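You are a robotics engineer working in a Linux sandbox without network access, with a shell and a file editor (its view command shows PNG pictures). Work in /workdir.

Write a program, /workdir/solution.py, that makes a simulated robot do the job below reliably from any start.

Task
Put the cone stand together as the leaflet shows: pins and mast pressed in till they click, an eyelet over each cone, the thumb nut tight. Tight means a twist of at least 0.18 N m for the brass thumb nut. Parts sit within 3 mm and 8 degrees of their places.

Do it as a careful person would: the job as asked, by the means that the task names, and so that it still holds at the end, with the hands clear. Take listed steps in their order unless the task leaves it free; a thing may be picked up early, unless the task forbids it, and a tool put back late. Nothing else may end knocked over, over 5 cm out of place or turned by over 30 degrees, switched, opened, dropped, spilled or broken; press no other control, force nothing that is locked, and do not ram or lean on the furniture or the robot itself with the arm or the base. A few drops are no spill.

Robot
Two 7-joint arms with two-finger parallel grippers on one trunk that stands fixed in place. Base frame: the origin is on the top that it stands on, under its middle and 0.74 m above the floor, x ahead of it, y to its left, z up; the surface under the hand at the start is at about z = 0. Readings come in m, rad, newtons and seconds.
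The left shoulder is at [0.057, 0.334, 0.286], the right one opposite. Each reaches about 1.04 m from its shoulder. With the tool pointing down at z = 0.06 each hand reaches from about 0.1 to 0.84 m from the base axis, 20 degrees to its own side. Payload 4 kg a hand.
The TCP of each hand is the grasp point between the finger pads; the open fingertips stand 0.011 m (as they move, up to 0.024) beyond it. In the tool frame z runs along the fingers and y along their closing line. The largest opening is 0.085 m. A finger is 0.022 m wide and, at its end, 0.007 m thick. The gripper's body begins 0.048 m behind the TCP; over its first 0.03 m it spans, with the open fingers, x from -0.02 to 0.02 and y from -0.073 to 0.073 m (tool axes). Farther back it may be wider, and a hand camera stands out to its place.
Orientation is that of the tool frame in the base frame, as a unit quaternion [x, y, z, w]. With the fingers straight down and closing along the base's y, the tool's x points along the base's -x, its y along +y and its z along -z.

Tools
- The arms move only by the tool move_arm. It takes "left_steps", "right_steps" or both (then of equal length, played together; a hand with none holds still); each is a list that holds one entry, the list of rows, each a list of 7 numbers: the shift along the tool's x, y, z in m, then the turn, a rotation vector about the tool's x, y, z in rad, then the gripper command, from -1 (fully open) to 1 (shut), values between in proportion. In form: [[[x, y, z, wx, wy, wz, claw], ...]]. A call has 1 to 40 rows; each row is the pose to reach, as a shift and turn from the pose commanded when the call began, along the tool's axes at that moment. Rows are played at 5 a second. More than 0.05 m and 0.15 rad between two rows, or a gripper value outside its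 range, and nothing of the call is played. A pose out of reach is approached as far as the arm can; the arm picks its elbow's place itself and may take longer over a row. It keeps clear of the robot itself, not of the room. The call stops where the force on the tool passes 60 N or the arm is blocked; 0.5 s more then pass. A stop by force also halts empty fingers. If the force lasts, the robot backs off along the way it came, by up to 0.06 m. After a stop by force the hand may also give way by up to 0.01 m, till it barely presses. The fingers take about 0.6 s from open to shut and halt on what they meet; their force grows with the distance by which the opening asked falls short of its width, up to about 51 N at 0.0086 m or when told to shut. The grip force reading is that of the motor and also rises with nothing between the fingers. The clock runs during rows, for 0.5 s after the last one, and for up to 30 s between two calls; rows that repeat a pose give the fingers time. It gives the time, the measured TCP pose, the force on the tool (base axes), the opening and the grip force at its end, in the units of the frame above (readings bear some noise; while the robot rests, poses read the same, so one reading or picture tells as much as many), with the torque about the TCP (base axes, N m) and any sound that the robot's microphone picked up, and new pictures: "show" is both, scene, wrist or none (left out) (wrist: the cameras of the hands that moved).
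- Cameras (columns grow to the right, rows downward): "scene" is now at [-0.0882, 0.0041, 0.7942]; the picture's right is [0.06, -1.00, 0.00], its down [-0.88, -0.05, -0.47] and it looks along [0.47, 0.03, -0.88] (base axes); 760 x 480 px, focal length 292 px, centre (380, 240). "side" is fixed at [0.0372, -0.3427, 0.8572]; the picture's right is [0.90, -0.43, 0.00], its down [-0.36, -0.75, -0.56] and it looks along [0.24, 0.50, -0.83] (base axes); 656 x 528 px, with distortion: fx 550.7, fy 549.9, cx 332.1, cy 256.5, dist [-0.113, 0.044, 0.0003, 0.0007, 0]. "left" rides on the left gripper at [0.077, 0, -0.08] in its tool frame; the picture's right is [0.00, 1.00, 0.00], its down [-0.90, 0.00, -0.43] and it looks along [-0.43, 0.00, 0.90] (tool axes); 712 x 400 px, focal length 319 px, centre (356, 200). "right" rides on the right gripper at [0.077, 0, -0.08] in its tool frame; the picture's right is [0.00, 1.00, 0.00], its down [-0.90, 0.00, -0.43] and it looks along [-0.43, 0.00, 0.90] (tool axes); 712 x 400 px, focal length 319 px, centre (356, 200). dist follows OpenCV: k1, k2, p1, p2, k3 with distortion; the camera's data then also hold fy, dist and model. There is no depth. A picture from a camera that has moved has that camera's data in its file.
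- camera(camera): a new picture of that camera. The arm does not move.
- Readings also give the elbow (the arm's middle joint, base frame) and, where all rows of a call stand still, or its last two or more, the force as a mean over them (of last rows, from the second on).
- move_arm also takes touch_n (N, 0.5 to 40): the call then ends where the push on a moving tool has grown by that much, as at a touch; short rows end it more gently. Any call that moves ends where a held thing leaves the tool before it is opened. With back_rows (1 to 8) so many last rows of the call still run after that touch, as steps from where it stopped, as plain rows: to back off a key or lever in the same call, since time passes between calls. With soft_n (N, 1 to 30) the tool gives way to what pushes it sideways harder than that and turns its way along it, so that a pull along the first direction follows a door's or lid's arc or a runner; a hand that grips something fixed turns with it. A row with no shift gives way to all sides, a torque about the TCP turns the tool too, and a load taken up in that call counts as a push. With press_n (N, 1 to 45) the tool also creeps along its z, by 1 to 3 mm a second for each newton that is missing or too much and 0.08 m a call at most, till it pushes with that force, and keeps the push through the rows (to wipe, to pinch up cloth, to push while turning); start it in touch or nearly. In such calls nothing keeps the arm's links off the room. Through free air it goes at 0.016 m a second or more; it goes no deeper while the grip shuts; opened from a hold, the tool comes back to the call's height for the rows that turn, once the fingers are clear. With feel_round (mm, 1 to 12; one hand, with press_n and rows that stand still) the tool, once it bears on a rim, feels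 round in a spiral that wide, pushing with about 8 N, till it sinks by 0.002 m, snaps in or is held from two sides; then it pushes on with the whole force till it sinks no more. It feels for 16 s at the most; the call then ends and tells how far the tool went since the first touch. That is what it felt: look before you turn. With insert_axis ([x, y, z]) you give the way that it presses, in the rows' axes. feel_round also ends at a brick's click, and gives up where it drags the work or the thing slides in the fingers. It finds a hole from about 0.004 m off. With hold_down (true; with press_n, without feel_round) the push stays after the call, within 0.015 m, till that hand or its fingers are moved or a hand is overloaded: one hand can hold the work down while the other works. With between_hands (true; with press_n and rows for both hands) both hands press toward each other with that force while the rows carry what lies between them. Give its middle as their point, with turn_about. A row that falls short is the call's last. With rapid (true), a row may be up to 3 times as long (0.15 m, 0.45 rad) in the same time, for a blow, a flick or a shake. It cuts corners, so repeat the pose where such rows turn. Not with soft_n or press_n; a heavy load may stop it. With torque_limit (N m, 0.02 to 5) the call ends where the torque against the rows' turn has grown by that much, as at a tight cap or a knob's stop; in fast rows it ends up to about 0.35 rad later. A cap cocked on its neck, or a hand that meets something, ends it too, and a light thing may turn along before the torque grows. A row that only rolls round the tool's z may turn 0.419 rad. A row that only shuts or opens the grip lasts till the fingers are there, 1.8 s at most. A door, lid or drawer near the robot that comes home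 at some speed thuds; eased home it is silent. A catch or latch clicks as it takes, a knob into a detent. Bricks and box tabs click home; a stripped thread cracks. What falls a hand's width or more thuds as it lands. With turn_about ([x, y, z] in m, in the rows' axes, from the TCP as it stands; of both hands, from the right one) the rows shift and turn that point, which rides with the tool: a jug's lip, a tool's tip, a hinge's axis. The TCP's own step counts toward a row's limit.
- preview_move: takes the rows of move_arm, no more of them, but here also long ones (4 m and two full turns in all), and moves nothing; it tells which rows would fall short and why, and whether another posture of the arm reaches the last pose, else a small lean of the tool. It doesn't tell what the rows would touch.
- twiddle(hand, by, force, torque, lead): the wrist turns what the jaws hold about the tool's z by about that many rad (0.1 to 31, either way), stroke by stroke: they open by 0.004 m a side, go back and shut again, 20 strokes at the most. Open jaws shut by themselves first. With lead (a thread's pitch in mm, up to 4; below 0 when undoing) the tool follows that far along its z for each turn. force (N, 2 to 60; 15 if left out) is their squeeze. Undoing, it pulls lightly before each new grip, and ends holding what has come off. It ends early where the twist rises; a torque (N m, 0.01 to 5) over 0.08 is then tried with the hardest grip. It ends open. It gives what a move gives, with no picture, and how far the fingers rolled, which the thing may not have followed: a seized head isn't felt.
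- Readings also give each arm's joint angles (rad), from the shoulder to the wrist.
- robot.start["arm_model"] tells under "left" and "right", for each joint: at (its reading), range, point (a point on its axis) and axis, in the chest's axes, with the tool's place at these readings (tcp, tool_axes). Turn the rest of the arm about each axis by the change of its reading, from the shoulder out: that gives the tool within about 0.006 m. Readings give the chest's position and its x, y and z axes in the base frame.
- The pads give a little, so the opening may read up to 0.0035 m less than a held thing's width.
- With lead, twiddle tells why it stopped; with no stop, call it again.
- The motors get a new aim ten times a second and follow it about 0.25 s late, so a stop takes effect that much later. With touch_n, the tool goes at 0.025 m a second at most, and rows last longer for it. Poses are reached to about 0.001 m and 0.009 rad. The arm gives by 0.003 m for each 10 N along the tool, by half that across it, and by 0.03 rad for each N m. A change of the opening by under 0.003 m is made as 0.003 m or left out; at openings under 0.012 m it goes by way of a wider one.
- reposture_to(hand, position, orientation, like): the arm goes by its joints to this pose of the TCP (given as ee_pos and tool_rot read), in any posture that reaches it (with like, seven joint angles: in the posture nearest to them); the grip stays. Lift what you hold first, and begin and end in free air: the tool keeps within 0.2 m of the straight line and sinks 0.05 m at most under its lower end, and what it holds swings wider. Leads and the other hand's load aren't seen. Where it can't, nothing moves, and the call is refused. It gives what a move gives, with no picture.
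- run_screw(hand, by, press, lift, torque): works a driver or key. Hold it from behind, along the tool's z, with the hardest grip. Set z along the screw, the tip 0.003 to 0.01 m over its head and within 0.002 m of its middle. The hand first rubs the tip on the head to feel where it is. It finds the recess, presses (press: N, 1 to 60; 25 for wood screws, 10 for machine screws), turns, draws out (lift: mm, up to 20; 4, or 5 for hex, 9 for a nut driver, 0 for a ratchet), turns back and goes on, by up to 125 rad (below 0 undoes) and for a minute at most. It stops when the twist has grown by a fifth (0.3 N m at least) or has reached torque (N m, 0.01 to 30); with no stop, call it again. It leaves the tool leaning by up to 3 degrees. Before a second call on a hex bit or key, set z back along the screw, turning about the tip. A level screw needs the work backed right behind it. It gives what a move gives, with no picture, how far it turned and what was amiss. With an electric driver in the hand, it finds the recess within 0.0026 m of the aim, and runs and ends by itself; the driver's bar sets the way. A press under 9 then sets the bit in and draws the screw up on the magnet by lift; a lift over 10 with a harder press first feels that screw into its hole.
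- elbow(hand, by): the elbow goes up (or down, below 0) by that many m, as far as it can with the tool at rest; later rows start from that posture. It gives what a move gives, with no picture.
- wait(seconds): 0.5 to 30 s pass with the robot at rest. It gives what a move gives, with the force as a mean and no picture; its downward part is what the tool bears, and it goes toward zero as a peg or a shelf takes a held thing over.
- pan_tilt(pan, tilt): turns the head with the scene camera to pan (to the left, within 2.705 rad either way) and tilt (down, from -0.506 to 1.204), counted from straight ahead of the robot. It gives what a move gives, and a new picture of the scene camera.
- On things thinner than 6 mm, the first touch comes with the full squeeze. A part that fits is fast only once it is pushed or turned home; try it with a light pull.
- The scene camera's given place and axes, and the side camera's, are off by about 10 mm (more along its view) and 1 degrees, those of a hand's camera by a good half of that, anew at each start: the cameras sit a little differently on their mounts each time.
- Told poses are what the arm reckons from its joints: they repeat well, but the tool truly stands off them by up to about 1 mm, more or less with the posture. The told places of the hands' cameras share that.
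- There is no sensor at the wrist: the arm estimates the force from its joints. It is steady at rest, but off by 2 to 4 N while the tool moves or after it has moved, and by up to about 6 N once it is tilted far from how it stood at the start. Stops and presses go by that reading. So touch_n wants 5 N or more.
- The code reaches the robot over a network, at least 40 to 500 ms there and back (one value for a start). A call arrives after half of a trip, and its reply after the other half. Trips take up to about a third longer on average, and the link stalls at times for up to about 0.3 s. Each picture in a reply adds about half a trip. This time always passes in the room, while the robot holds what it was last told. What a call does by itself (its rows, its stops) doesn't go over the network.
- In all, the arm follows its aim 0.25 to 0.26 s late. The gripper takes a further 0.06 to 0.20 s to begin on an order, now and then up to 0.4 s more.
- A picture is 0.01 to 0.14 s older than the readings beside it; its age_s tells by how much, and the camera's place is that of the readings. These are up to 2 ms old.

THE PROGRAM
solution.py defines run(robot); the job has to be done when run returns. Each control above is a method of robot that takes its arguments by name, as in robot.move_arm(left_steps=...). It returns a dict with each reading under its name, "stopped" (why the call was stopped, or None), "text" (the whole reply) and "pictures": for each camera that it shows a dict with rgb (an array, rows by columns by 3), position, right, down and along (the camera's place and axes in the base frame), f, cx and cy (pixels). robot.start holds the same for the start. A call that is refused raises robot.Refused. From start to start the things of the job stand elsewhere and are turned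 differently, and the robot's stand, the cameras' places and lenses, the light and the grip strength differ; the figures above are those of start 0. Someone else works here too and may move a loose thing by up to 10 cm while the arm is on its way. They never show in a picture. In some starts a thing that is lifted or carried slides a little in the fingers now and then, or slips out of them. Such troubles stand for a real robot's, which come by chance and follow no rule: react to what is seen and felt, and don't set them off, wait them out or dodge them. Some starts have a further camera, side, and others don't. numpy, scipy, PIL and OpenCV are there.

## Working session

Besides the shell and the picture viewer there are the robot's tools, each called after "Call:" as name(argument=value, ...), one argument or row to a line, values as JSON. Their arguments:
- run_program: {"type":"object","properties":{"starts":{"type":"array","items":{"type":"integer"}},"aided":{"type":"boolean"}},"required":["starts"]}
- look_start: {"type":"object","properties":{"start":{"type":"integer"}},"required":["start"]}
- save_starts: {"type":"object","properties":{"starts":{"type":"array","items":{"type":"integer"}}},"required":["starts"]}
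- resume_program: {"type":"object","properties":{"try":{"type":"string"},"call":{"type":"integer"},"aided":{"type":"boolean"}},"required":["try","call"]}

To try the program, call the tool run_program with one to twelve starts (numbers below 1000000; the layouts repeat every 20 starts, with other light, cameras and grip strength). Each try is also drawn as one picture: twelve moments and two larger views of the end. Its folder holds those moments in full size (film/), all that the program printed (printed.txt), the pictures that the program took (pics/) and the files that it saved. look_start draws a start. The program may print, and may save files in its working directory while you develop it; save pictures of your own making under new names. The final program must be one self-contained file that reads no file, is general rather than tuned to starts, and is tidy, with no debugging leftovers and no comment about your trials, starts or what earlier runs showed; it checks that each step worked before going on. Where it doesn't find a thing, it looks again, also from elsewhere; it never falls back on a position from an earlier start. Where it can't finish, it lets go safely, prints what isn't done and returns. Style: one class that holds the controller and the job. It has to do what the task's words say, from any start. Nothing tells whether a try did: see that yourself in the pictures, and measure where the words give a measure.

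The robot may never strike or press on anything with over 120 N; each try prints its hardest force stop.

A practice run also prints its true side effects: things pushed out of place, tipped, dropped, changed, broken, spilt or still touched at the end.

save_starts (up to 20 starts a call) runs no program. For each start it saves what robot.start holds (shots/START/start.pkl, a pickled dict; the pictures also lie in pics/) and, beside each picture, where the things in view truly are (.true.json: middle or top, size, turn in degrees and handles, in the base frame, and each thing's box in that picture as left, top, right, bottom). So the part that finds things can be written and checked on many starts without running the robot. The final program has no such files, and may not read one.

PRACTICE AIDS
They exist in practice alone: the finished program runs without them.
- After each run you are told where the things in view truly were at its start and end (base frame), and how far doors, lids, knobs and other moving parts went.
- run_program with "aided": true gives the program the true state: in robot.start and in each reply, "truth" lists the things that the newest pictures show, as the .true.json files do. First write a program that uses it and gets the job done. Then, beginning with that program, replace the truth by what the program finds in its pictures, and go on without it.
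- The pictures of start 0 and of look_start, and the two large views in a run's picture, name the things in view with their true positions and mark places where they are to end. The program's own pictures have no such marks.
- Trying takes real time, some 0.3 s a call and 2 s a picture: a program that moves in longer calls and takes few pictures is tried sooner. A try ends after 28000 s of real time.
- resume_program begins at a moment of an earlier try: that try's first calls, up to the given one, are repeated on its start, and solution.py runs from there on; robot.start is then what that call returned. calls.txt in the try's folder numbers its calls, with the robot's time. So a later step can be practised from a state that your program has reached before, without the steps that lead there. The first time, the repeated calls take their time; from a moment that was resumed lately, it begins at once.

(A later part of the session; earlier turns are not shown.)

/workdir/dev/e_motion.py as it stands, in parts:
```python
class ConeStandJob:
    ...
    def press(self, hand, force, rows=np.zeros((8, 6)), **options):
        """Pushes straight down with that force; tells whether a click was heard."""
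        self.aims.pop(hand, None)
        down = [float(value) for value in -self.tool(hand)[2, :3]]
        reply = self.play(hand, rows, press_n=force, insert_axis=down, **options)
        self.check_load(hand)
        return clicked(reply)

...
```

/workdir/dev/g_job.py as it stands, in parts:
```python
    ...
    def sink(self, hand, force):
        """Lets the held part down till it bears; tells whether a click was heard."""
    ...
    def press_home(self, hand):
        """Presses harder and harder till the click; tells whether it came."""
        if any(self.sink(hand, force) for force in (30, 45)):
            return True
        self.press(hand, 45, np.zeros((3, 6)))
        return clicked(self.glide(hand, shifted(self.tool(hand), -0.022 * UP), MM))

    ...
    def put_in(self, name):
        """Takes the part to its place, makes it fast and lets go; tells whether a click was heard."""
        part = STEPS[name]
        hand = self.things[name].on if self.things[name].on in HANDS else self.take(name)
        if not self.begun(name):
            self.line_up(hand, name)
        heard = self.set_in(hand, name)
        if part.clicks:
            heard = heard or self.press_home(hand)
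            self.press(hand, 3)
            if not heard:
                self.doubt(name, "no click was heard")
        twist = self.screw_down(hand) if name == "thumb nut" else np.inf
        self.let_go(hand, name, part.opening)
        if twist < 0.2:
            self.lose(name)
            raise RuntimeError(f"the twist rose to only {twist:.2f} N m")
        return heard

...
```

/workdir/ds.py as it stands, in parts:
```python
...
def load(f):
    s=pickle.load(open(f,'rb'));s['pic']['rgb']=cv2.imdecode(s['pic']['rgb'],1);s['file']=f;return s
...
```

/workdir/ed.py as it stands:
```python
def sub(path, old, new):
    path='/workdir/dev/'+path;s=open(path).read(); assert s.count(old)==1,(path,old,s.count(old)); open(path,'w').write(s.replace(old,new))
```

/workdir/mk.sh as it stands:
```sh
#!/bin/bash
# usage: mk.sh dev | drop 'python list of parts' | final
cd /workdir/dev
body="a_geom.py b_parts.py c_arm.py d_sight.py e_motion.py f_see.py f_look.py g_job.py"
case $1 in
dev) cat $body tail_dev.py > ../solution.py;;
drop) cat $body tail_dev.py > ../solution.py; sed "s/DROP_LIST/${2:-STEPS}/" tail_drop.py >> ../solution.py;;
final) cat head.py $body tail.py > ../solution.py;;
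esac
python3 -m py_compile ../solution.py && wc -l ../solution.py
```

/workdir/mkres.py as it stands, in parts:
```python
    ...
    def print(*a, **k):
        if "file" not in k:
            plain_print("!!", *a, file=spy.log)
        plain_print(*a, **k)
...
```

Call:
run_program(
  starts=[64,67,68,71,75,73,66,79],
  aided=false,
)

```text
start 64: the program ran to its end; ended at 601 s after 212 calls; force stops 0; side effects: none; picture: runs/022_start64/film.png
truly, at the start (base frame, m): cone stand base middle [0.328, 0.104, 0.018], turned -135.0 degrees; red thread cone middle [0.103, 0.079, 0.033], turned 54.0 degrees; gold thread cone middle [0.277, -0.035, 0.033], turned 51.0 degrees; thread guide bar middle [0.42, 0.05, 0.005], turned -117.0 degrees; spool pin middle [0.444, 0.268, 0.057], turned 29.0 degrees; spool pin middle [0.471, 0.22, 0.057], turned 29.0 degrees; square mast middle [0.497, 0.172, 0.101], turned -151.0 degrees; brass thumb nut middle [0.257, 0.163, 0.009], turned -46.0 degrees; cone stand leaflet middle [0.527, -0.049, 0.133], turned -134.0 degrees; parts block middle [0.471, 0.22, 0.016], turned -61.0 degrees
truly, at the end (base frame, m): cone stand base middle [0.328, 0.104, 0.018], turned -135.0 degrees; red thread cone middle [0.289, 0.066, 0.059], turned -78.0 degrees; gold thread cone middle [0.367, 0.142, 0.059], turned -111.0 degrees; thread guide bar middle [0.328, 0.104, 0.186], turned -135.0 degrees; spool pin middle [0.289, 0.066, 0.048], turned -15.0 degrees; spool pin middle [0.367, 0.143, 0.048], turned -91.0 degrees; square mast middle [0.328, 0.104, 0.104], turned -135.0 degrees; brass thumb nut middle [0.328, 0.104, 0.199], turned -135.0 degrees; cone stand leaflet middle [0.527, -0.049,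 0.133], turned -134.0 degrees; parts block middle [0.471, 0.22, 0.016], turned -61.0 degrees
The cone stand is put together. [212]

start 67: the program ran to its end; ended at 679 s after 220 calls; force stops 0; side effects: none; picture: runs/022_start67/film.png
truly, at the start (base frame, m): cone stand base middle [0.286, 0.074, 0.018], turned -42.0 degrees; red thread cone middle [0.207, -0.072, 0.033], turned -103.0 degrees; gold thread cone middle [0.141, -0.164, 0.033], turned -56.0 degrees; thread guide bar middle [0.055, 0.107, 0.005], turned -41.0 degrees; spool pin middle [0.314, 0.322, 0.057], turned 78.0 degrees; spool pin middle [0.368, 0.31, 0.057], turned 78.0 degrees; square mast middle [0.421, 0.299, 0.101], turned -102.0 degrees; brass thumb nut middle [0.364, 0.159, 0.009], turned 125.0 degrees; cone stand leaflet middle [0.49, -0.058, 0.133], turned -136.0 degrees; parts block middle [0.368, 0.31, 0.016], turned -12.0 degrees; red small triangle patch middle [0.571, 0.485, 0.01], turned -135.0 degrees; yellow large triangle patch middle [0.665, 0.466, 0.01], turned -138.0 degrees; red small triangle patch middle [0.631, 0.545, 0.01], turned -135.0 degrees; blue large triangle patch middle [0.704, 0.385, 0.01], turned -133.0 degrees; red small triangle patch middle [0.691, 0.605, 0.01], turned -135.0 degrees; blue large triangle patch middle [0.775, 0.342, 0.01], turned -133.0 degrees
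truly, at the end (base frame, m): cone stand base middle [0.286, 0.074, 0.018], turned -42.0 degrees; red thread cone middle [0.245, 0.111, 0.059], turned -177.0 degrees; gold thread cone middle [0.326, 0.038, 0.059], turned 22.0 degrees; thread guide bar middle [0.286, 0.074, 0.186], turned -42.0 degrees; spool pin middle [0.245, 0.111, 0.048], turned -42.0 degrees; spool pin middle [0.327, 0.037, 0.048], turned 3.0 degrees; square mast middle [0.286, 0.074, 0.104], turned -132.0 degrees; brass thumb nut middle [0.286, 0.074, 0.199], turned -116.0 degrees; cone stand leaflet middle [0.49, -0.058, 0.133], turned -136.0 degrees; parts block middle [0.368, 0.31, 0.016], turned -12.0 degrees
The cone stand is put together. [220]

start 68: the program ran to its end; ended at 687 s after 236 calls; force stops 2, the hardest at 61 N; side effects: none; picture: runs/022_start68/film.png
truly, at the start (base frame, m): cone stand base middle [0.292, 0.191, 0.018], turned -5.0 degrees; red thread cone middle [0.358, 0.053, 0.033], turned -16.0 degrees; gold thread cone middle [0.258, -0.016, 0.033], turned -1.0 degrees; thread guide bar middle [0.25, -0.112, 0.005], turned -127.0 degrees; spool pin middle [0.227, 0.324, 0.057], turned 127.0 degrees; spool pin middle [0.27, 0.357, 0.057], turned 127.0 degrees; square mast middle [0.314, 0.391, 0.101], turned -53.0 degrees; brass thumb nut middle [0.293, 0.054, 0.009], turned -51.0 degrees; blue large triangle patch middle [0.426, 0.62, 0.01], turned -88.0 degrees; blue large triangle patch middle [0.506, 0.64, 0.01], turned -88.0 degrees; cone stand leaflet middle [0.572, 0.072, 0.133], turned -96.0 degrees; yellow large triangle patch middle [0.341, 0.65, 0.01], turned -93.0 degrees; yellow large triangle patch middle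 [0.426, 0.75, 0.01], turned -93.0 degrees; red small triangle patch middle [0.261, 0.596, 0.01], turned -90.0 degrees; parts block middle [0.27, 0.357, 0.016], turned 37.0 degrees; red small triangle patch middle [0.261, 0.681, 0.01], turned -90.0 degrees
truly, at the end (base frame, m): cone stand base middle [0.292, 0.188, 0.018], turned -3.0 degrees; red thread cone middle [0.237, 0.19, 0.059], turned 158.0 degrees; gold thread cone middle [0.347, 0.185, 0.059], turned -122.0 degrees; thread guide bar middle [0.292, 0.188, 0.186], turned -3.0 degrees; spool pin middle [0.237, 0.191, 0.048], turned 161.0 degrees; spool pin middle [0.347, 0.185, 0.048], turned 117.0 degrees; square mast middle [0.292, 0.188, 0.104], turned -93.0 degrees; brass thumb nut middle [0.292, 0.188, 0.199], turned -14.0 degrees; parts block middle [0.271, 0.357, 0.016], turned 37.0 degrees; cone stand leaflet middle [0.572, 0.072, 0.133], turned -96.0 degrees
First pin: no click was heard. [36]
The cone stand is put together. [236]

start 71: the program ran to its end; ended at 662 s after 233 calls; force stops 0; side effects: none; picture: runs/022_start71/film.png
truly, at the start (base frame, m): cone stand base middle [0.291, 0.115, 0.018], turned 33.0 degrees; red thread cone middle [0.468, 0.091, 0.033], turned 159.0 degrees; gold thread cone middle [0.326, -0.031, 0.033], turned 25.0 degrees; thread guide bar middle [0.081, -0.025, 0.005], turned -133.0 degrees; spool pin middle [0.405, 0.274, 0.057], turned 42.0 degrees; spool pin middle [0.443, 0.234, 0.057], turned 42.0 degrees; square mast middle [0.48, 0.193, 0.101], turned -138.0 degrees; brass thumb nut middle [0.245, -0.064, 0.009], turned 37.0 degrees; cone stand leaflet middle [0.522, -0.093, 0.133], turned -136.0 degrees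; red small triangle patch middle [0.606, 0.45, 0.01], turned -135.0 degrees; red small triangle patch middle [0.666, 0.51, 0.01], turned -135.0 degrees; yellow large triangle patch middle [0.701, 0.431, 0.01], turned -138.0 degrees; blue large triangle patch middle [0.74, 0.349, 0.01], turned -133.0 degrees; red small triangle patch middle [0.726, 0.57, 0.01], turned -135.0 degrees; parts block middle [0.443, 0.234, 0.016], turned -48.0 degrees; red small triangle patch middle [0.786, 0.51, 0.01], turned -135.0 degrees
truly, at the end (base frame, m): cone stand base middle [0.291, 0.116, 0.018], turned 33.0 degrees; red thread cone middle [0.245, 0.087, 0.059], turned -90.0 degrees; gold thread cone middle [0.337, 0.146, 0.059], turned -156.0 degrees; thread guide bar middle [0.291, 0.116, 0.186], turned -147.0 degrees; spool pin middle [0.245, 0.086, 0.048], turned -42.0 degrees; spool pin middle [0.337, 0.145, 0.048], turned -102.0 degrees; square mast middle [0.291, 0.116, 0.104], turned -147.0 degrees; brass thumb nut middle [0.291, 0.116, 0.199], turned 49.0 degrees; parts block middle [0.442, 0.234, 0.016], turned -48.0 degrees; cone stand leaflet middle [0.522, -0.093, 0.133], turned -136.0 degrees
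The cone stand is put together. [233]

start 75: the program ran to its end; ended at 604 s after 211 calls; force stops 0; side effects: none; picture: runs/022_start75/film.png
truly, at the start (base frame, m): cone stand base middle [0.283, 0.187, 0.018], turned -63.0 degrees; red thread cone middle [0.258, -0.046, 0.033], turned -72.0 degrees; gold thread cone middle [0.104, 0.18, 0.033], turned -119.0 degrees; thread guide bar middle [0.074, -0.15, 0.005], turned 99.0 degrees; spool pin middle [0.383, 0.288, 0.057], turned 62.0 degrees; spool pin middle [0.431, 0.262, 0.057], turned 62.0 degrees; square mast middle [0.48, 0.236, 0.101], turned -118.0 degrees; brass thumb nut middle [0.184, -0.197, 0.009], turned -20.0 degrees; cone stand leaflet middle [0.512, -0.04, 0.133], turned -132.0 degrees; red small triangle patch middle [0.571, 0.485, 0.01], turned -135.0 degrees; parts block middle [0.431, 0.262, 0.016], turned -28.0 degrees; red small triangle patch middle [0.631, 0.545, 0.01], turned -135.0 degrees; yellow large triangle patch middle [0.665, 0.466, 0.01], turned -138.0 degrees; red small triangle patch middle [0.691, 0.605, 0.01], turned -135.0 degrees; green square patch middle [0.662, 0.72, 0.01], turned -132.0 degrees; red small triangle patch middle [0.751, 0.545, 0.01], turned -135.0 degrees
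truly, at the end (base frame, m): cone stand base middle [0.283, 0.188, 0.018], turned -63.0 degrees; red thread cone middle [0.259, 0.237, 0.059], turned 48.0 degrees; gold thread cone middle [0.307, 0.139, 0.059], turned 31.0 degrees; thread guide bar middle [0.283, 0.188, 0.186], turned -64.0 degrees; spool pin middle [0.259, 0.237, 0.048], turned 117.0 degrees; spool pin middle [0.308, 0.139, 0.048], turned 72.0 degrees; square mast middle [0.283, 0.188, 0.104], turned -154.0 degrees; brass thumb nut middle [0.283, 0.188, 0.199], turned 60.0 degrees; parts block middle [0.431, 0.262, 0.016], turned -28.0 degrees; cone stand leaflet middle [0.512, -0.04, 0.133], turned -132.0 degrees
The cone stand is put together. [211]

start 73: the program ran to its end; ended at 748 s after 276 calls; force stops 0; side effects: none; picture: runs/022_start73/film.png
truly, at the start (base frame, m): cone stand base middle [0.387, 0.039, 0.018], turned -26.0 degrees; red thread cone middle [0.45, -0.242, 0.033], turned -52.0 degrees; gold thread cone middle [0.443, -0.094, 0.033], turned 172.0 degrees; thread guide bar middle [0.225, 0.01, 0.005], turned 55.0 degrees; spool pin middle [0.27, 0.198, 0.057], turned 98.0 degrees; spool pin middle [0.325, 0.206, 0.057], turned 98.0 degrees; square mast middle [0.379, 0.214, 0.101], turned -82.0 degrees; brass thumb nut middle [0.264, -0.177, 0.009], turned 85.0 degrees; cone stand leaflet middle [0.631, -0.102, 0.133], turned -89.0 degrees; parts block middle [0.325, 0.206, 0.016], turned 8.0 degrees; red small triangle patch middle [0.31, 0.447, 0.01], turned -90.0 degrees; blue large triangle patch middle [0.476, 0.47, 0.01], turned -88.0 degrees; yellow large triangle patch middle [0.391, 0.5, 0.01], turned -93.0 degrees;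 blue large triangle patch middle [0.556, 0.49, 0.01], turned -88.0 degrees
truly, at the end (base frame, m): cone stand base middle [0.387, 0.039, 0.018], turned -26.0 degrees; red thread cone middle [0.338, 0.063, 0.059], turned -26.0 degrees; gold thread cone middle [0.437, 0.016, 0.059], turned 21.0 degrees; thread guide bar middle [0.387, 0.039, 0.186], turned 154.0 degrees; spool pin middle [0.338, 0.063, 0.048], turned -35.0 degrees; spool pin middle [0.437, 0.015, 0.048], turned -28.0 degrees; square mast middle [0.387, 0.039, 0.104], turned -116.0 degrees; brass thumb nut middle [0.387, 0.039, 0.199], turned 127.0 degrees; parts block middle [0.325, 0.206, 0.016], turned 8.0 degrees; cone stand leaflet middle [0.631, -0.102, 0.133], turned -89.0 degrees
Second pin: the second pin slipped out of the fingers. [48]
The cone stand is put together. [276]

start 66: the program ran to its end; ended at 1039 s after 364 calls; force stops 0; side effects: none; picture: runs/022_start66/film.png
truly, at the start (base frame, m): cone stand base middle [0.244, -0.137, 0.018], turned 105.0 degrees; red thread cone middle [0.473, -0.495, 0.033], turned 49.0 degrees; gold thread cone middle [0.374, -0.185, 0.033], turned -106.0 degrees; thread guide bar middle [0.258, -0.311, 0.005], turned 1.0 degrees; spool pin middle [0.296, 0.074, 0.057], turned 82.0 degrees; spool pin middle [0.35, 0.066, 0.057], turned 82.0 degrees; square mast middle [0.405, 0.059, 0.101], turned -98.0 degrees; brass thumb nut middle [0.418, -0.408, 0.009], turned 39.0 degrees; parts block middle [0.35, 0.066, 0.016], turned -8.0 degrees; cone stand leaflet middle [0.59, -0.208, 0.133], turned -93.0 degrees; blue large triangle patch middle [0.506, 0.34, 0.01], turned -88.0 degrees; blue large triangle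 patch middle [0.426, 0.32, 0.01], turned -88.0 degrees; yellow large triangle patch middle [0.341, 0.35, 0.01], turned -93.0 degrees; red small triangle patch middle [0.261, 0.296, 0.01], turned -90.0 degrees
truly, at the end (base frame, m): cone stand base middle [0.244, -0.137, 0.018], turned 105.0 degrees; red thread cone middle [0.23, -0.084, 0.059], turned 119.0 degrees; gold thread cone middle [0.259, -0.19, 0.059], turned 18.0 degrees; thread guide bar middle [0.244, -0.137, 0.186], turned 105.0 degrees; spool pin middle [0.23, -0.084, 0.048], turned 90.0 degrees; spool pin middle [0.259, -0.19, 0.048], turned 45.0 degrees; square mast middle [0.244, -0.137, 0.104], turned -75.0 degrees; brass thumb nut middle [0.244, -0.137, 0.199], turned 166.0 degrees; parts block middle [0.35, 0.067, 0.016], turned -8.0 degrees; yellow large triangle patch middle [0.341, 0.35, 0.01], turned -93.0 degrees; blue large triangle patch middle [0.426, 0.32, 0.01], turned -88.0 degrees; cone stand leaflet middle [0.59, -0.208, 0.133], turned -93.0 degrees; red small triangle patch middle [0.261, 0.381, 0.01], turned -90.0 degrees; red small triangle patch middle [0.261, 0.296, 0.01], turned -90.0 degrees; yellow large triangle patch middle [0.426, 0.45, 0.01], turned -93.0 degrees; red small triangle patch middle [0.346, 0.466, 0.01], turned -90.0 degrees
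Guide bar: the guide bar slipped out of the fingers. [152]
Thumb nut: the thumb nut slipped out of the fingers. [201]
Thumb nut: the thumb nut slipped out of the fingers. [224]
Thumb nut: the thumb nut slipped out of the fingers. [246]
Thumb nut: the thumb nut slipped out of the fingers. [318]
The cone stand is put together. [364]

start 79: the program ran to its end; ended at 682 s after 251 calls; force stops 0; side effects: none; picture: runs/022_start79/film.png
truly, at the start (base frame, m): cone stand base middle [0.231, 0.053, 0.018], turned -86.0 degrees; red thread cone middle [0.406, 0.131, 0.033], turned 5.0 degrees; gold thread cone middle [0.459, -0.221, 0.033], turned 92.0 degrees; thread guide bar middle [0.403, -0.121, 0.005], turned -57.0 degrees; spool pin middle [0.256, 0.237, 0.057], turned 88.0 degrees; spool pin middle [0.311, 0.235, 0.057], turned 88.0 degrees; square mast middle [0.366, 0.233, 0.101], turned -92.0 degrees; brass thumb nut middle [0.538, -0.252, 0.009], turned -169.0 degrees; cone stand leaflet middle [0.586, 0.031, 0.133], turned -92.0 degrees; blue large triangle patch middle [0.506, 0.54, 0.01], turned -88.0 degrees; blue large triangle patch middle [0.426, 0.52, 0.01], turned -88.0 degrees; yellow large triangle patch middle [0.341, 0.55, 0.01], turned -93.0 degrees; yellow large triangle patch middle [0.425, 0.65, 0.01], turned -93.0 degrees; parts block middle [0.311, 0.235, 0.016], turned -2.0 degrees; red small triangle patch middle [0.26, 0.497, 0.01], turned -90.0 degrees
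truly, at the end (base frame, m): cone stand base middle [0.231, 0.053, 0.018], turned -86.0 degrees; red thread cone middle [0.227, 0.108, 0.059], turned -126.0 degrees; gold thread cone middle [0.235, -0.001, 0.059], turned -72.0 degrees; thread guide bar middle [0.231, 0.053, 0.186], turned -89.0 degrees; spool pin middle [0.227, 0.108, 0.048], turned 109.0 degrees; spool pin middle [0.235, -0.002, 0.048], turned 64.0 degrees; square mast middle [0.231, 0.053, 0.104], turned -86.0 degrees; brass thumb nut middle [0.231, 0.053, 0.199], turned -26.0 degrees; parts block middle [0.311, 0.235, 0.016], turned -2.0 degrees; red small triangle patch middle [0.26, 0.497, 0.01], turned -90.0 degrees; yellow large triangle patch middle [0.341, 0.55, 0.01], turned -93.0 degrees; cone stand leaflet middle [0.586, 0.031, 0.133], turned -92.0 degrees; red small triangle patch middle [0.26, 0.582, 0.01], turned -90.0 degrees; blue large triangle patch middle [0.426, 0.52, 0.01], turned -88.0 degrees
Thumb nut: the thumb nut slipped out of the fingers. [170]
Thumb nut: the thumb nut slipped out of the fingers. [198]
The cone stand is put together. [251]
```

```bash
cd /workdir && sed -n '/^2[0-9] /,/^62 /p' runs/022_start68/log.txt | cut -c1-330 | head -70; grep -h "screw_down twist" runs/022_*/log.txt
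```

```text
20 t 56 cpu 0.0 line_up/travel/take_posture reposture_to r  [0.2382, 0.1944, 0.1046] w 0.0081 F [-0.6, 0.9, -0.6] dq 0.02 q [1.2, 0.8, -0.0, 1.4, 0.0, 1.0, -0.5] 
21 t 58 cpu 0.0 line_up/lower move_arm r {'touch_n': 10} [0.2381, 0.1944, 0.0842] w 0.0081 F [-0.7, 0.3, 1.7]  
22 cpu 0.0 shot 7 right line_up/look
## measure_load first pin True slant 0.1 at [238, 194, 79] lean 0
23 t 61 cpu 0.2 line_up/lower move_arm r {'touch_n': 10} [0.2378, 0.196, 0.0709] w 0.0081 F [-0.2, 0.1, 0.9]  
24 cpu 0.0 shot 8 right line_up/look
## measure_load first pin True slant 0.1 at [238, 196, 66] lean 0
25 t 62 cpu 0.2 line_up/lower move_arm r {'touch_n': 10} [0.2379, 0.1958, 0.07] w 0.0081 F [-0.1, 0.3, 1.1]  
26 t 65 cpu 0.0 set_in/sink/press move_arm r {'press_n': 7} [0.2379, 0.1957, 0.0616] w 0.0081 F [-0.3, -1.1, 6.7]  
27 t 67 cpu 0.0 set_in/sink/press move_arm r {'press_n': 7} [0.2379, 0.1957, 0.0615] w 0.0081 F [-0.3, -1.2, 6.5]  
28 t 70 cpu 0.0 set_in/sink/press move_arm r {'press_n': 16} [0.2379, 0.1955, 0.0587] w 0.0081 F [-1.4, -4.6, 15.4]  
29 t 72 cpu 0.0 set_in/sink/press move_arm r {'press_n': 16} [0.2379, 0.1956, 0.0587] w 0.0081 F [-1.4, -4.5, 15.3]  
30 t 74 cpu 0.0 press_home/sink/press move_arm r {'press_n': 30} [0.2383, 0.1964, 0.0568] w 0.0081 F [-2.7, -9.3, 29.3]  
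31 t 77 cpu 0.0 press_home/sink/press move_arm r {'press_n': 30} [0.2385, 0.1965, 0.0565] w 0.0081 F [-1.7, -7.9, 28.8]  
32 t 79 cpu 0.0 press_home/sink/press move_arm r {'press_n': 45} [0.2391, 0.1968, 0.0549] w 0.0081 F [-3.9, -14.0, 44.6]  
33 t 82 cpu 0.0 press_home/sink/press move_arm r {'press_n': 45} [0.2391, 0.1968, 0.0548] w 0.0081 F [-4.1, -14.7, 46.3]  
34 t 83 cpu 0.0 press_home/press move_arm r {'press_n': 45} [0.239, 0.1969, 0.0513] w 0.0081 F [-3.9, -14.0, 44.4]  heard: snap
35 t 86 cpu 0.0 press_home move_arm r  [0.2382, 0.1943, 0.0504] w 0.0081 F [-0.8, -3.1, 2.9]  stops so far: 1, the hardest at 61 N | stopped in row 10 (right hand): the force on the tool passed its limit at 61 N (the readings are from after the stop); the commanded pose is now the measured one
36 t 88 cpu 0.0 press move_arm r {'press_n': 3} [0.2383, 0.1943, 0.0504] w 0.0081 F [-0.8, -3.0, 3.0]  stops so far: 1, the hardest at 61 N
!! First pin: no click was heard.
37 cpu 0.0 shot 9 right recover/look
## measure_load first pin True slant 0.1 at [238, 194, 48] lean 0
38 t 91 cpu 0.5 recover/let_go/set_fingers move_arm r  [0.2382, 0.1942, 0.0503] w 0.0284 F [0.2, 1.0, 0.2]  stops so far: 1, the hardest at 61 N
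39 t 94 cpu 0.0 recover/let_go/rise move_arm r  [0.2388, 0.1964, 0.1331] w 0.0284 F [-1.4, 0.6, 0.3]  stops so far: 1, the hardest at 61 N
40 cpu 0.0 shot 10 right find/seen_in_place/look
## measure_seated first pin sup 0.88 dz -1.3 at [237, 193, 46] lean 0
## fitting_grasp ('first pin',) right cost 3.6 tool lean 0 cam 0.0 slant 0 tcp [0.0, 0.0, 41.0]
41 t 96 cpu 0.6 take/pick/close_in/travel/reach move_arm r  [0.2386, 0.1961, 0.1629] w 0.0284 F [-0.4, 0.5, -0.5]  stops so far: 1, the hardest at 61 N
42 t 97 cpu 0.0 take/pick/close_in/travel/take_posture reposture_to r  [0.2374, 0.1928, 0.1725] w 0.0284 F [0.5, 0.8, -0.2] dq 0.03 q [1.2, 0.7, -0.0, 1.3, 0.0, 1.1, -0.5] stops so far: 1, the hardest at 61 N
43 cpu 0.0 shot 11 right take/pick/close_in/look
44 t 100 cpu 0.3 take/pick/close_in/reach move_arm r  [0.2377, 0.1934, 0.1192] w 0.0284 F [-0.1, 1.8, 0.6]  stops so far: 1, the hardest at 61 N
45 cpu 0.0 shot 12 right take/pick/close_in/look
46 t 104 cpu 0.1 take/pick/lower move_arm r {'touch_n': 10} [0.2377, 0.193, 0.0527] w 0.0284 F [-0.3, 0.4, 2.2]  stops so far: 1, the hardest at 61 N
47 t 106 cpu 0.0 take/pick/set_fingers move_arm r  [0.2375, 0.1933, 0.053] w 0.0081 F [-0.9, 1.1, 2.3]  stops so far: 1, the hardest at 61 N
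48 t 108 cpu 0.0 set_in/sink/press move_arm r {'press_n': 7} [0.2375, 0.1934, 0.053] w 0.0081 F [-1.4, -1.1, 7.7]  stops so far: 1, the hardest at 61 N
49 t 111 cpu 0.0 set_in/sink/press move_arm r {'press_n': 16} [0.2375, 0.1934, 0.053] w 0.0081 F [-2.2, -3.7, 14.7]  stops so far: 1, the hardest at 61 N
50 t 113 cpu 0.0 press_home/sink/press move_arm r {'press_n': 30} [0.2375, 0.1934, 0.053] w 0.0081 F [-4.1, -9.8, 30.6]  stops so far: 1, the hardest at 61 N
51 t 116 cpu 0.0 press_home/sink/press move_arm r {'press_n': 45} [0.2379, 0.1939, 0.0503] w 0.0081 F [-5.0, -13.9, 45.0]  stops so far: 1, the hardest at 61 N
52 t 118 cpu 0.0 press_home/sink/press move_arm r {'press_n': 45} [0.2379, 0.1939, 0.0503] w 0.0081 F [-5.0, -13.9, 44.9]  stops so far: 1, the hardest at 61 N
53 t 120 cpu 0.0 press_home/press move_arm r {'press_n': 45} [0.2379, 0.1939, 0.0503] w 0.0081 F [-5.1, -13.8, 44.8]  stops so far: 1, the hardest at 61 N
54 t 122 cpu 0.0 press_home move_arm r  [0.2374, 0.1918, 0.0504] w 0.0081 F [-1.8, -3.7, 3.6]  stops so far: 2, the hardest at 61 N | stopped in row 9 (right hand): the force on the tool passed its limit at 61 N (the readings are from after the stop); the commanded pose is now the measured one
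55 t 124 cpu 0.0 press move_arm r {'press_n': 3} [0.2375, 0.1918, 0.0504] w 0.0081 F [-2.0, -2.5, 2.1]  stops so far: 2, the hardest at 61 N
56 t 126 cpu 0.0 let_go/set_fingers move_arm r  [0.2384, 0.1939, 0.0513] w 0.0284 F [-0.5, -0.2, 0.8]  stops so far: 2, the hardest at 61 N
57 t 128 cpu 0.0 let_go/rise move_arm r  [0.2377, 0.1945, 0.1296] w 0.0284 F [-0.1, 0.5, 0.5]  stops so far: 2, the hardest at 61 N
58 cpu 0.0 shot 13 right seen_in_place/look
## measure_seated first pin sup 0.91 dz -1.2 at [237, 190, 46] lean 0
## fitting_grasp ('second pin',) right cost 10.4 tool lean 14 cam -0.2 slant 14 tcp [-6.0, 0.0, 43.0]
59 t 133 cpu 2.5 take/pick/close_in/travel/reach move_arm r  [0.2372, 0.1949, 0.1597] w 0.0284 F [0.9, 0.3, 0.3]  stops so far: 2, the hardest at 61 N
60 t 142 cpu 0.0 take/pick/close_in/travel/take_posture reposture_to r  [0.2462, 0.232, 0.3384] w 0.0284 F [-0.7, 0.7, 0.2] dq 0.01 q [1.3, 0.6, -0.0, 0.9, 0.1, 1.5, 2.5] stops so far: 2, the hardest at 61 N
61 t 145 cpu 0.0 take/pick/close_in/travel/take_posture reposture_to r  [0.2661, 0.3536, 0.2835] w 0.0284 F [0.0, 0.7, 0.6] dq 0.02 q [1.3, 1.0, -0.0, 0.4, 0.2, 1.6, 2.5] stops so far: 2, the hardest at 61 N
62 t 147 cpu 0.0 take/pick/close_in/travel/reach move_arm r  [0.2659, 0.3538, 0.1835] w 0.0284 F [0.5, 0.1, 1.3]  stops so far: 2, the hardest at 61 N
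## screw_down twist 0.31
## screw_down twist 0.31
## screw_down twist 0.33
## screw_down twist 0.26
## screw_down twist 0.37
## screw_down twist 0.36
## screw_down twist 0.29
## screw_down twist 0.29
```

```bash
cd /workdir && grep -n "^!!\|^## \(fitting\|turning\|choose\|plan\)\|heard" runs/022_start66/log.txt | cut -c1-260 | tail -50
```

```text
1:## fitting_grasp ('first pin',) left cost 6.6 tool lean 0 cam 0.0 slant 0 tcp [0.0, 0.0, 41.0]
11:## fitting_grasp ('first pin',) left cost 4.4 tool lean 0 cam 0.0 slant 0 tcp [0.0, 0.0, 41.0]
34:30 t 90 cpu 0.0 press_home/sink/press move_arm l {'press_n': 30} [0.2294, -0.0847, 0.053] w 0.008 F [-3.3, 8.7, 29.4]  heard: snap
40:## fitting_grasp ('second pin',) left cost 5.5 tool lean 0 cam 0.0 slant 0 tcp [0.0, 0.0, 41.0]
63:55 t 140 cpu 0.0 press_home/sink/press move_arm l {'press_n': 30} [0.259, -0.1906, 0.0524] w 0.008 F [-4.9, 12.4, 30.1]  heard: snap
69:## fitting_grasp ('red cone',) right cost 3.0 tool lean 0 cam 0.0 slant 0 tcp [0.0, 0.0, 44.0]
80:## fitting_grasp ('red cone',) right cost 0.3 tool lean 0 cam 0.0 slant 0 tcp [0.0, 0.0, 44.0]
107:## fitting_grasp ('gold cone',) right cost 0.8 tool lean 0 cam 0.0 slant 0 tcp [0.0, 0.0, 44.0]
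133:## fitting_grasp ('mast',) right cost 0.1 tool lean 0 cam 0.0 slant 0 tcp [0.0, 0.0, 151.0]
157:136 t 312 cpu 0.0 set_in/sink/press move_arm r {'press_n': 16} [0.2449, -0.1376, 0.1616] w 0.0122 F [-3.2, -3.6, 15.9]  heard: snap
163:## fitting_grasp ('guide bar',) left cost 5.5 tool lean 0 cam 0.0 slant 0 tcp [0.0, 0.0, 26.0]
176:!! Guide bar: the guide bar slipped out of the fingers.
193:## fitting_grasp ('guide bar',) left cost 5.0 tool lean 0 cam 0.0 slant 0 tcp [0.0, 0.0, 26.0]
221:## fitting_grasp ('thumb nut',) right cost 4.0 tool lean 0 cam 0.0 slant 0 tcp [0.0, 0.0, 29.0]
233:!! Thumb nut: the thumb nut slipped out of the fingers.
248:## fitting_grasp ('thumb nut',) none
249:## turning_grasp ('thumb nut',) right cost 30.9 tool lean 54 cam 0.8 slant 126 tcp [-13.0, 0.0, -6.0]
259:## choose_set_down ('right', 'thumb nut') right cost 3.9 tool lean 36 cam -0.6 rest 90
262:!! Thumb nut: the thumb nut slipped out of the fingers.
277:## fitting_grasp ('thumb nut',) none
278:## turning_grasp ('thumb nut',) right cost 28.4 tool lean 54 cam 0.8 slant 126 tcp [-13.0, 0.0, -6.0]
288:## choose_set_down ('right', 'thumb nut') right cost 3.8 tool lean 36 cam -0.6 rest 90
290:!! Thumb nut: the thumb nut slipped out of the fingers.
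304:## fitting_grasp ('thumb nut',) none
305:## turning_grasp ('thumb nut',) right cost 28.6 tool lean 54 cam 0.8 slant 126 tcp [-13.0, 0.0, -6.0]
315:## choose_set_down ('right', 'thumb nut') right cost 3.9 tool lean 35 cam -0.6 rest 90
335:## fitting_grasp ('thumb nut',) none
336:## turning_grasp ('thumb nut',) right cost 11.1 tool lean 46 cam -0.7 slant 44 tcp [16.0, 0.0, 22.0]
346:## choose_set_down ('right', 'thumb nut') right cost 4.1 tool lean 29 cam 0.5 rest 15
366:## fitting_grasp ('thumb nut',) right cost 3.6 tool lean 0 cam 0.0 slant 0 tcp [0.0, 0.0, 29.0]
376:!! Thumb nut: the thumb nut slipped out of the fingers.
390:## fitting_grasp ('thumb nut',) right cost 3.4 tool lean 0 cam 0.0 slant 0 tcp [0.0, 0.0, 29.0]
430:!! The cone stand is put together.
```

```bash
cd /workdir && python3 - <<'E'
from ed import sub
sub('g_job.py','''        if any(self.sink(hand, force) for force in (30, 45)):
            return True
        self.press(hand, 45, np.zeros((3, 6)))
        return''','''        if any(self.sink(hand, force) for force in (30, 45)) or self.press(hand, 45, np.zeros((3, 6))):
            return True
        return''')
sub('g_job.py','''            self.press(hand, 3)
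            if not heard:
''','''            if not (self.press(hand, 3) or heard):
''')
E
grep -n "def press_home" -A22 dev/g_job.py | head -8; grep -n "def put_in" -A20 dev/g_job.py; cat runs/0*/log.txt | grep -o "heard: [^|]*" | sed 's/ *$//' | sort | uniq -c | sort -rn | head -20; echo; grep -h "heard: snap" runs/01[5-9]*/log.txt runs/02*/log.txt | awk '{print $6, $9,$10}' | sort | uniq -c | sort -rn; ./mk.sh dev; df -h /workdir | tail -1
```

```text
319:    def press_home(self, hand):
320-        """Presses harder and harder till the click; tells whether it came."""
321-        if any(self.sink(hand, force) for force in (30, 45)) or self.press(hand, 45, np.zeros((3, 6))):
322-            return True
323-        return clicked(self.glide(hand, shifted(self.tool(hand), -0.022 * UP), MM))
324-
325-    def screw_down(self, hand):
326-        """Runs the nut down its stud and tightens it; gives the largest twist that was felt."""
347:    def put_in(self, name):
348-        """Takes the part to its place, makes it fast and lets go; tells whether a click was heard."""
349-        part = STEPS[name]
350-        hand = self.things[name].on if self.things[name].on in HANDS else self.take(name)
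351-        if not self.begun(name):
352-            self.line_up(hand, name)
353-        heard = self.set_in(hand, name)
354-        if part.clicks:
355-            heard = heard or self.press_home(hand)
356-            if not (self.press(hand, 3) or heard):
357-                self.doubt(name, "no click was heard")
358-        twist = self.screw_down(hand) if name == "thumb nut" else np.inf
359-        self.let_go(hand, name, part.opening)
360-        if twist < 0.2:
361-            self.lose(name)
362-            raise RuntimeError(f"the twist rose to only {twist:.2f} N m")
363-        return heard
364-
365-    def fit(self, name):
366-        """One go at a step. A cone or the bar that has dropped into its place needs no more than a look."""
367-        if self.things[name].on not in HANDS:
    165 heard: snap
     88 heard: thud

     48 press_home/sink/press {'press_n': 30}
      6 press_home/sink/press {'press_n': 45}
      3 set_in/sink/press {'press_n': 16}
      1 press_home/press {'press_n': 45}
1875 ../solution.py
/dev/vda        252G  6.8G   75G   9% /
```

View /workdir/runs/022_start79/film.png

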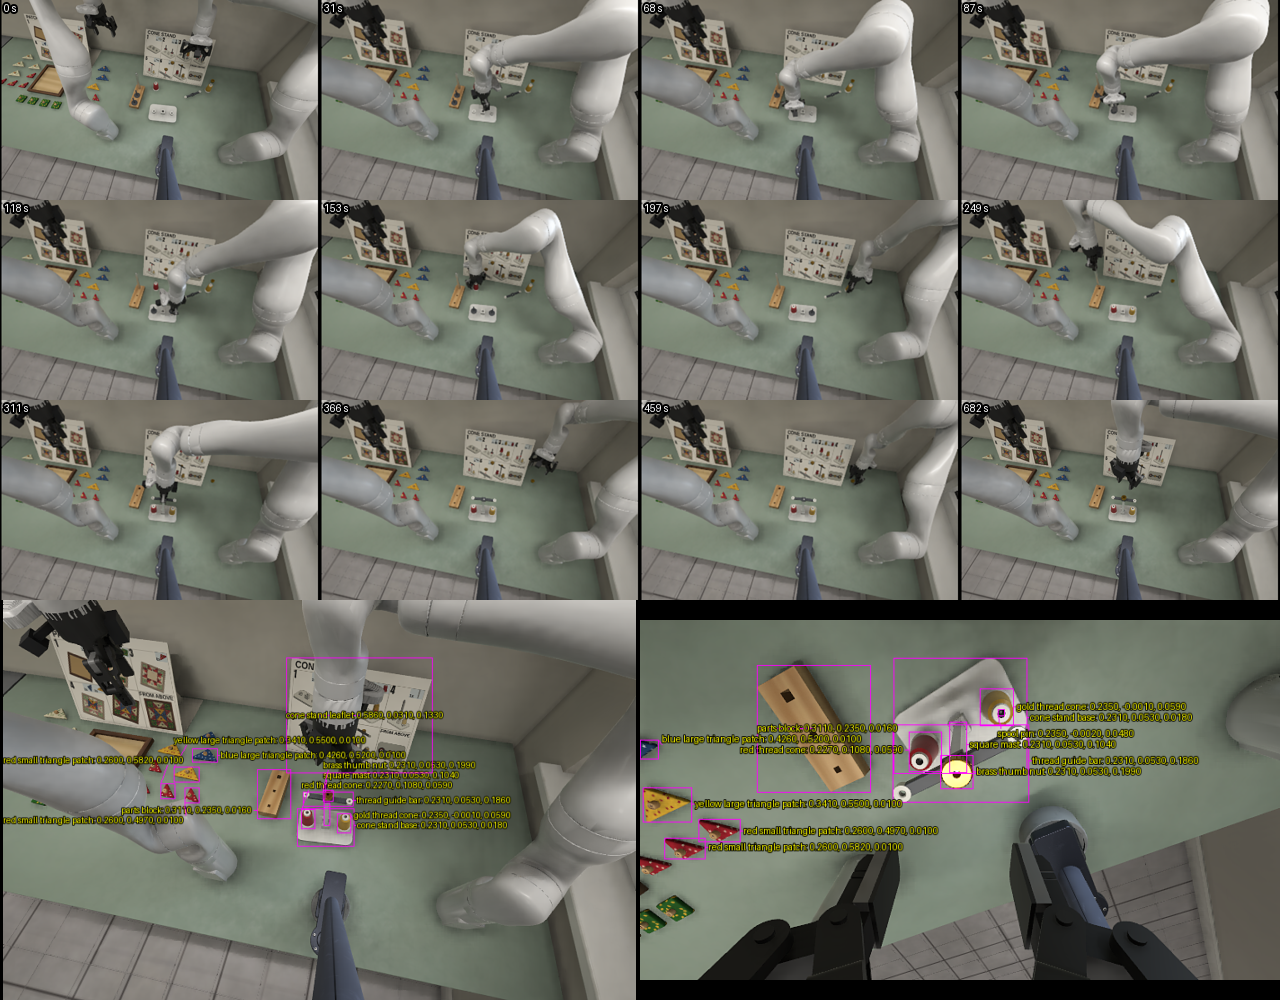

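```bash
cd /workdir && ls runs/022_start79 | grep -v shot; cat > u1.py <<'E'
import glob,pickle,numpy as np
out=[]
for r in sorted(glob.glob('runs/0*')):
    s=sorted(glob.glob(r+'/shot*.pkl'))
    if not s: continue
    try: t=pickle.load(open(s[-1],'rb')).get('truth')
    except Exception as e: continue
    if not t: continue
    g=lambda k:[x for x in t if k in x['name']]
    b,bar,n=g('stand base'),g('guide bar'),g('thumb nut')
    if b and bar and n and n[0]['centre'][2]>.19:
        k=[k for k in b[0] if 'yaw' in k or 'turn' in k][0]
        out.append((r[5:],round((bar[0][k]-b[0][k]+90)%180-90,1),np.round((np.array(bar[0]['centre'])-b[0]['centre'])*1e3,1).tolist()[:2],bar[0].get('tilt')))
print(len(out));print(sorted(o[1] for o in out));print([o for o in out if abs(o[1])>2]); print(max(np.hypot(*o[2]) for o in out))
E
python3 u1.py; grep -n "guide bar" runs/022_start79/log.txt | cut -c1-200
```

```text
calls.txt
film
film.png
log.txt
pics
printed.txt
solution.py
start.pkl
41
[-3.0, -2.0, -1.0, -1.0, -1.0, -1.0, -1.0, -1.0, -1.0, -1.0, 0.0, 0.0, 0.0, 0.0, 0.0, 0.0, 0.0, 0.0, 0.0, 0.0, 0.0, 0.0, 0.0, 0.0, 0.0, 0.0, 0.0, 0.0, 0.0, 0.0, 0.0, 0.0, 0.0, 0.0, 0.0, 0.0, 0.0, 0.0, 0.0, 2.0, 2.0]
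[('004_start3', -3.0, [0.0, 0.0], 0)]
1.4142135623730951
156:## fitting_grasp ('guide bar',) right cost 3.0 tool lean 0 cam 0.0 slant 0 tcp [0.0, 0.0, 26.0]
171:## measure_load guide bar True slant 0.2 at [231, 53, 225] lean 0
174:## measure_load guide bar True slant 0.2 at [230, 53, 209] lean 0
183:## measure_seated guide bar sup 0.86 dz 0.0 at [230, 53, 186] lean 0
```

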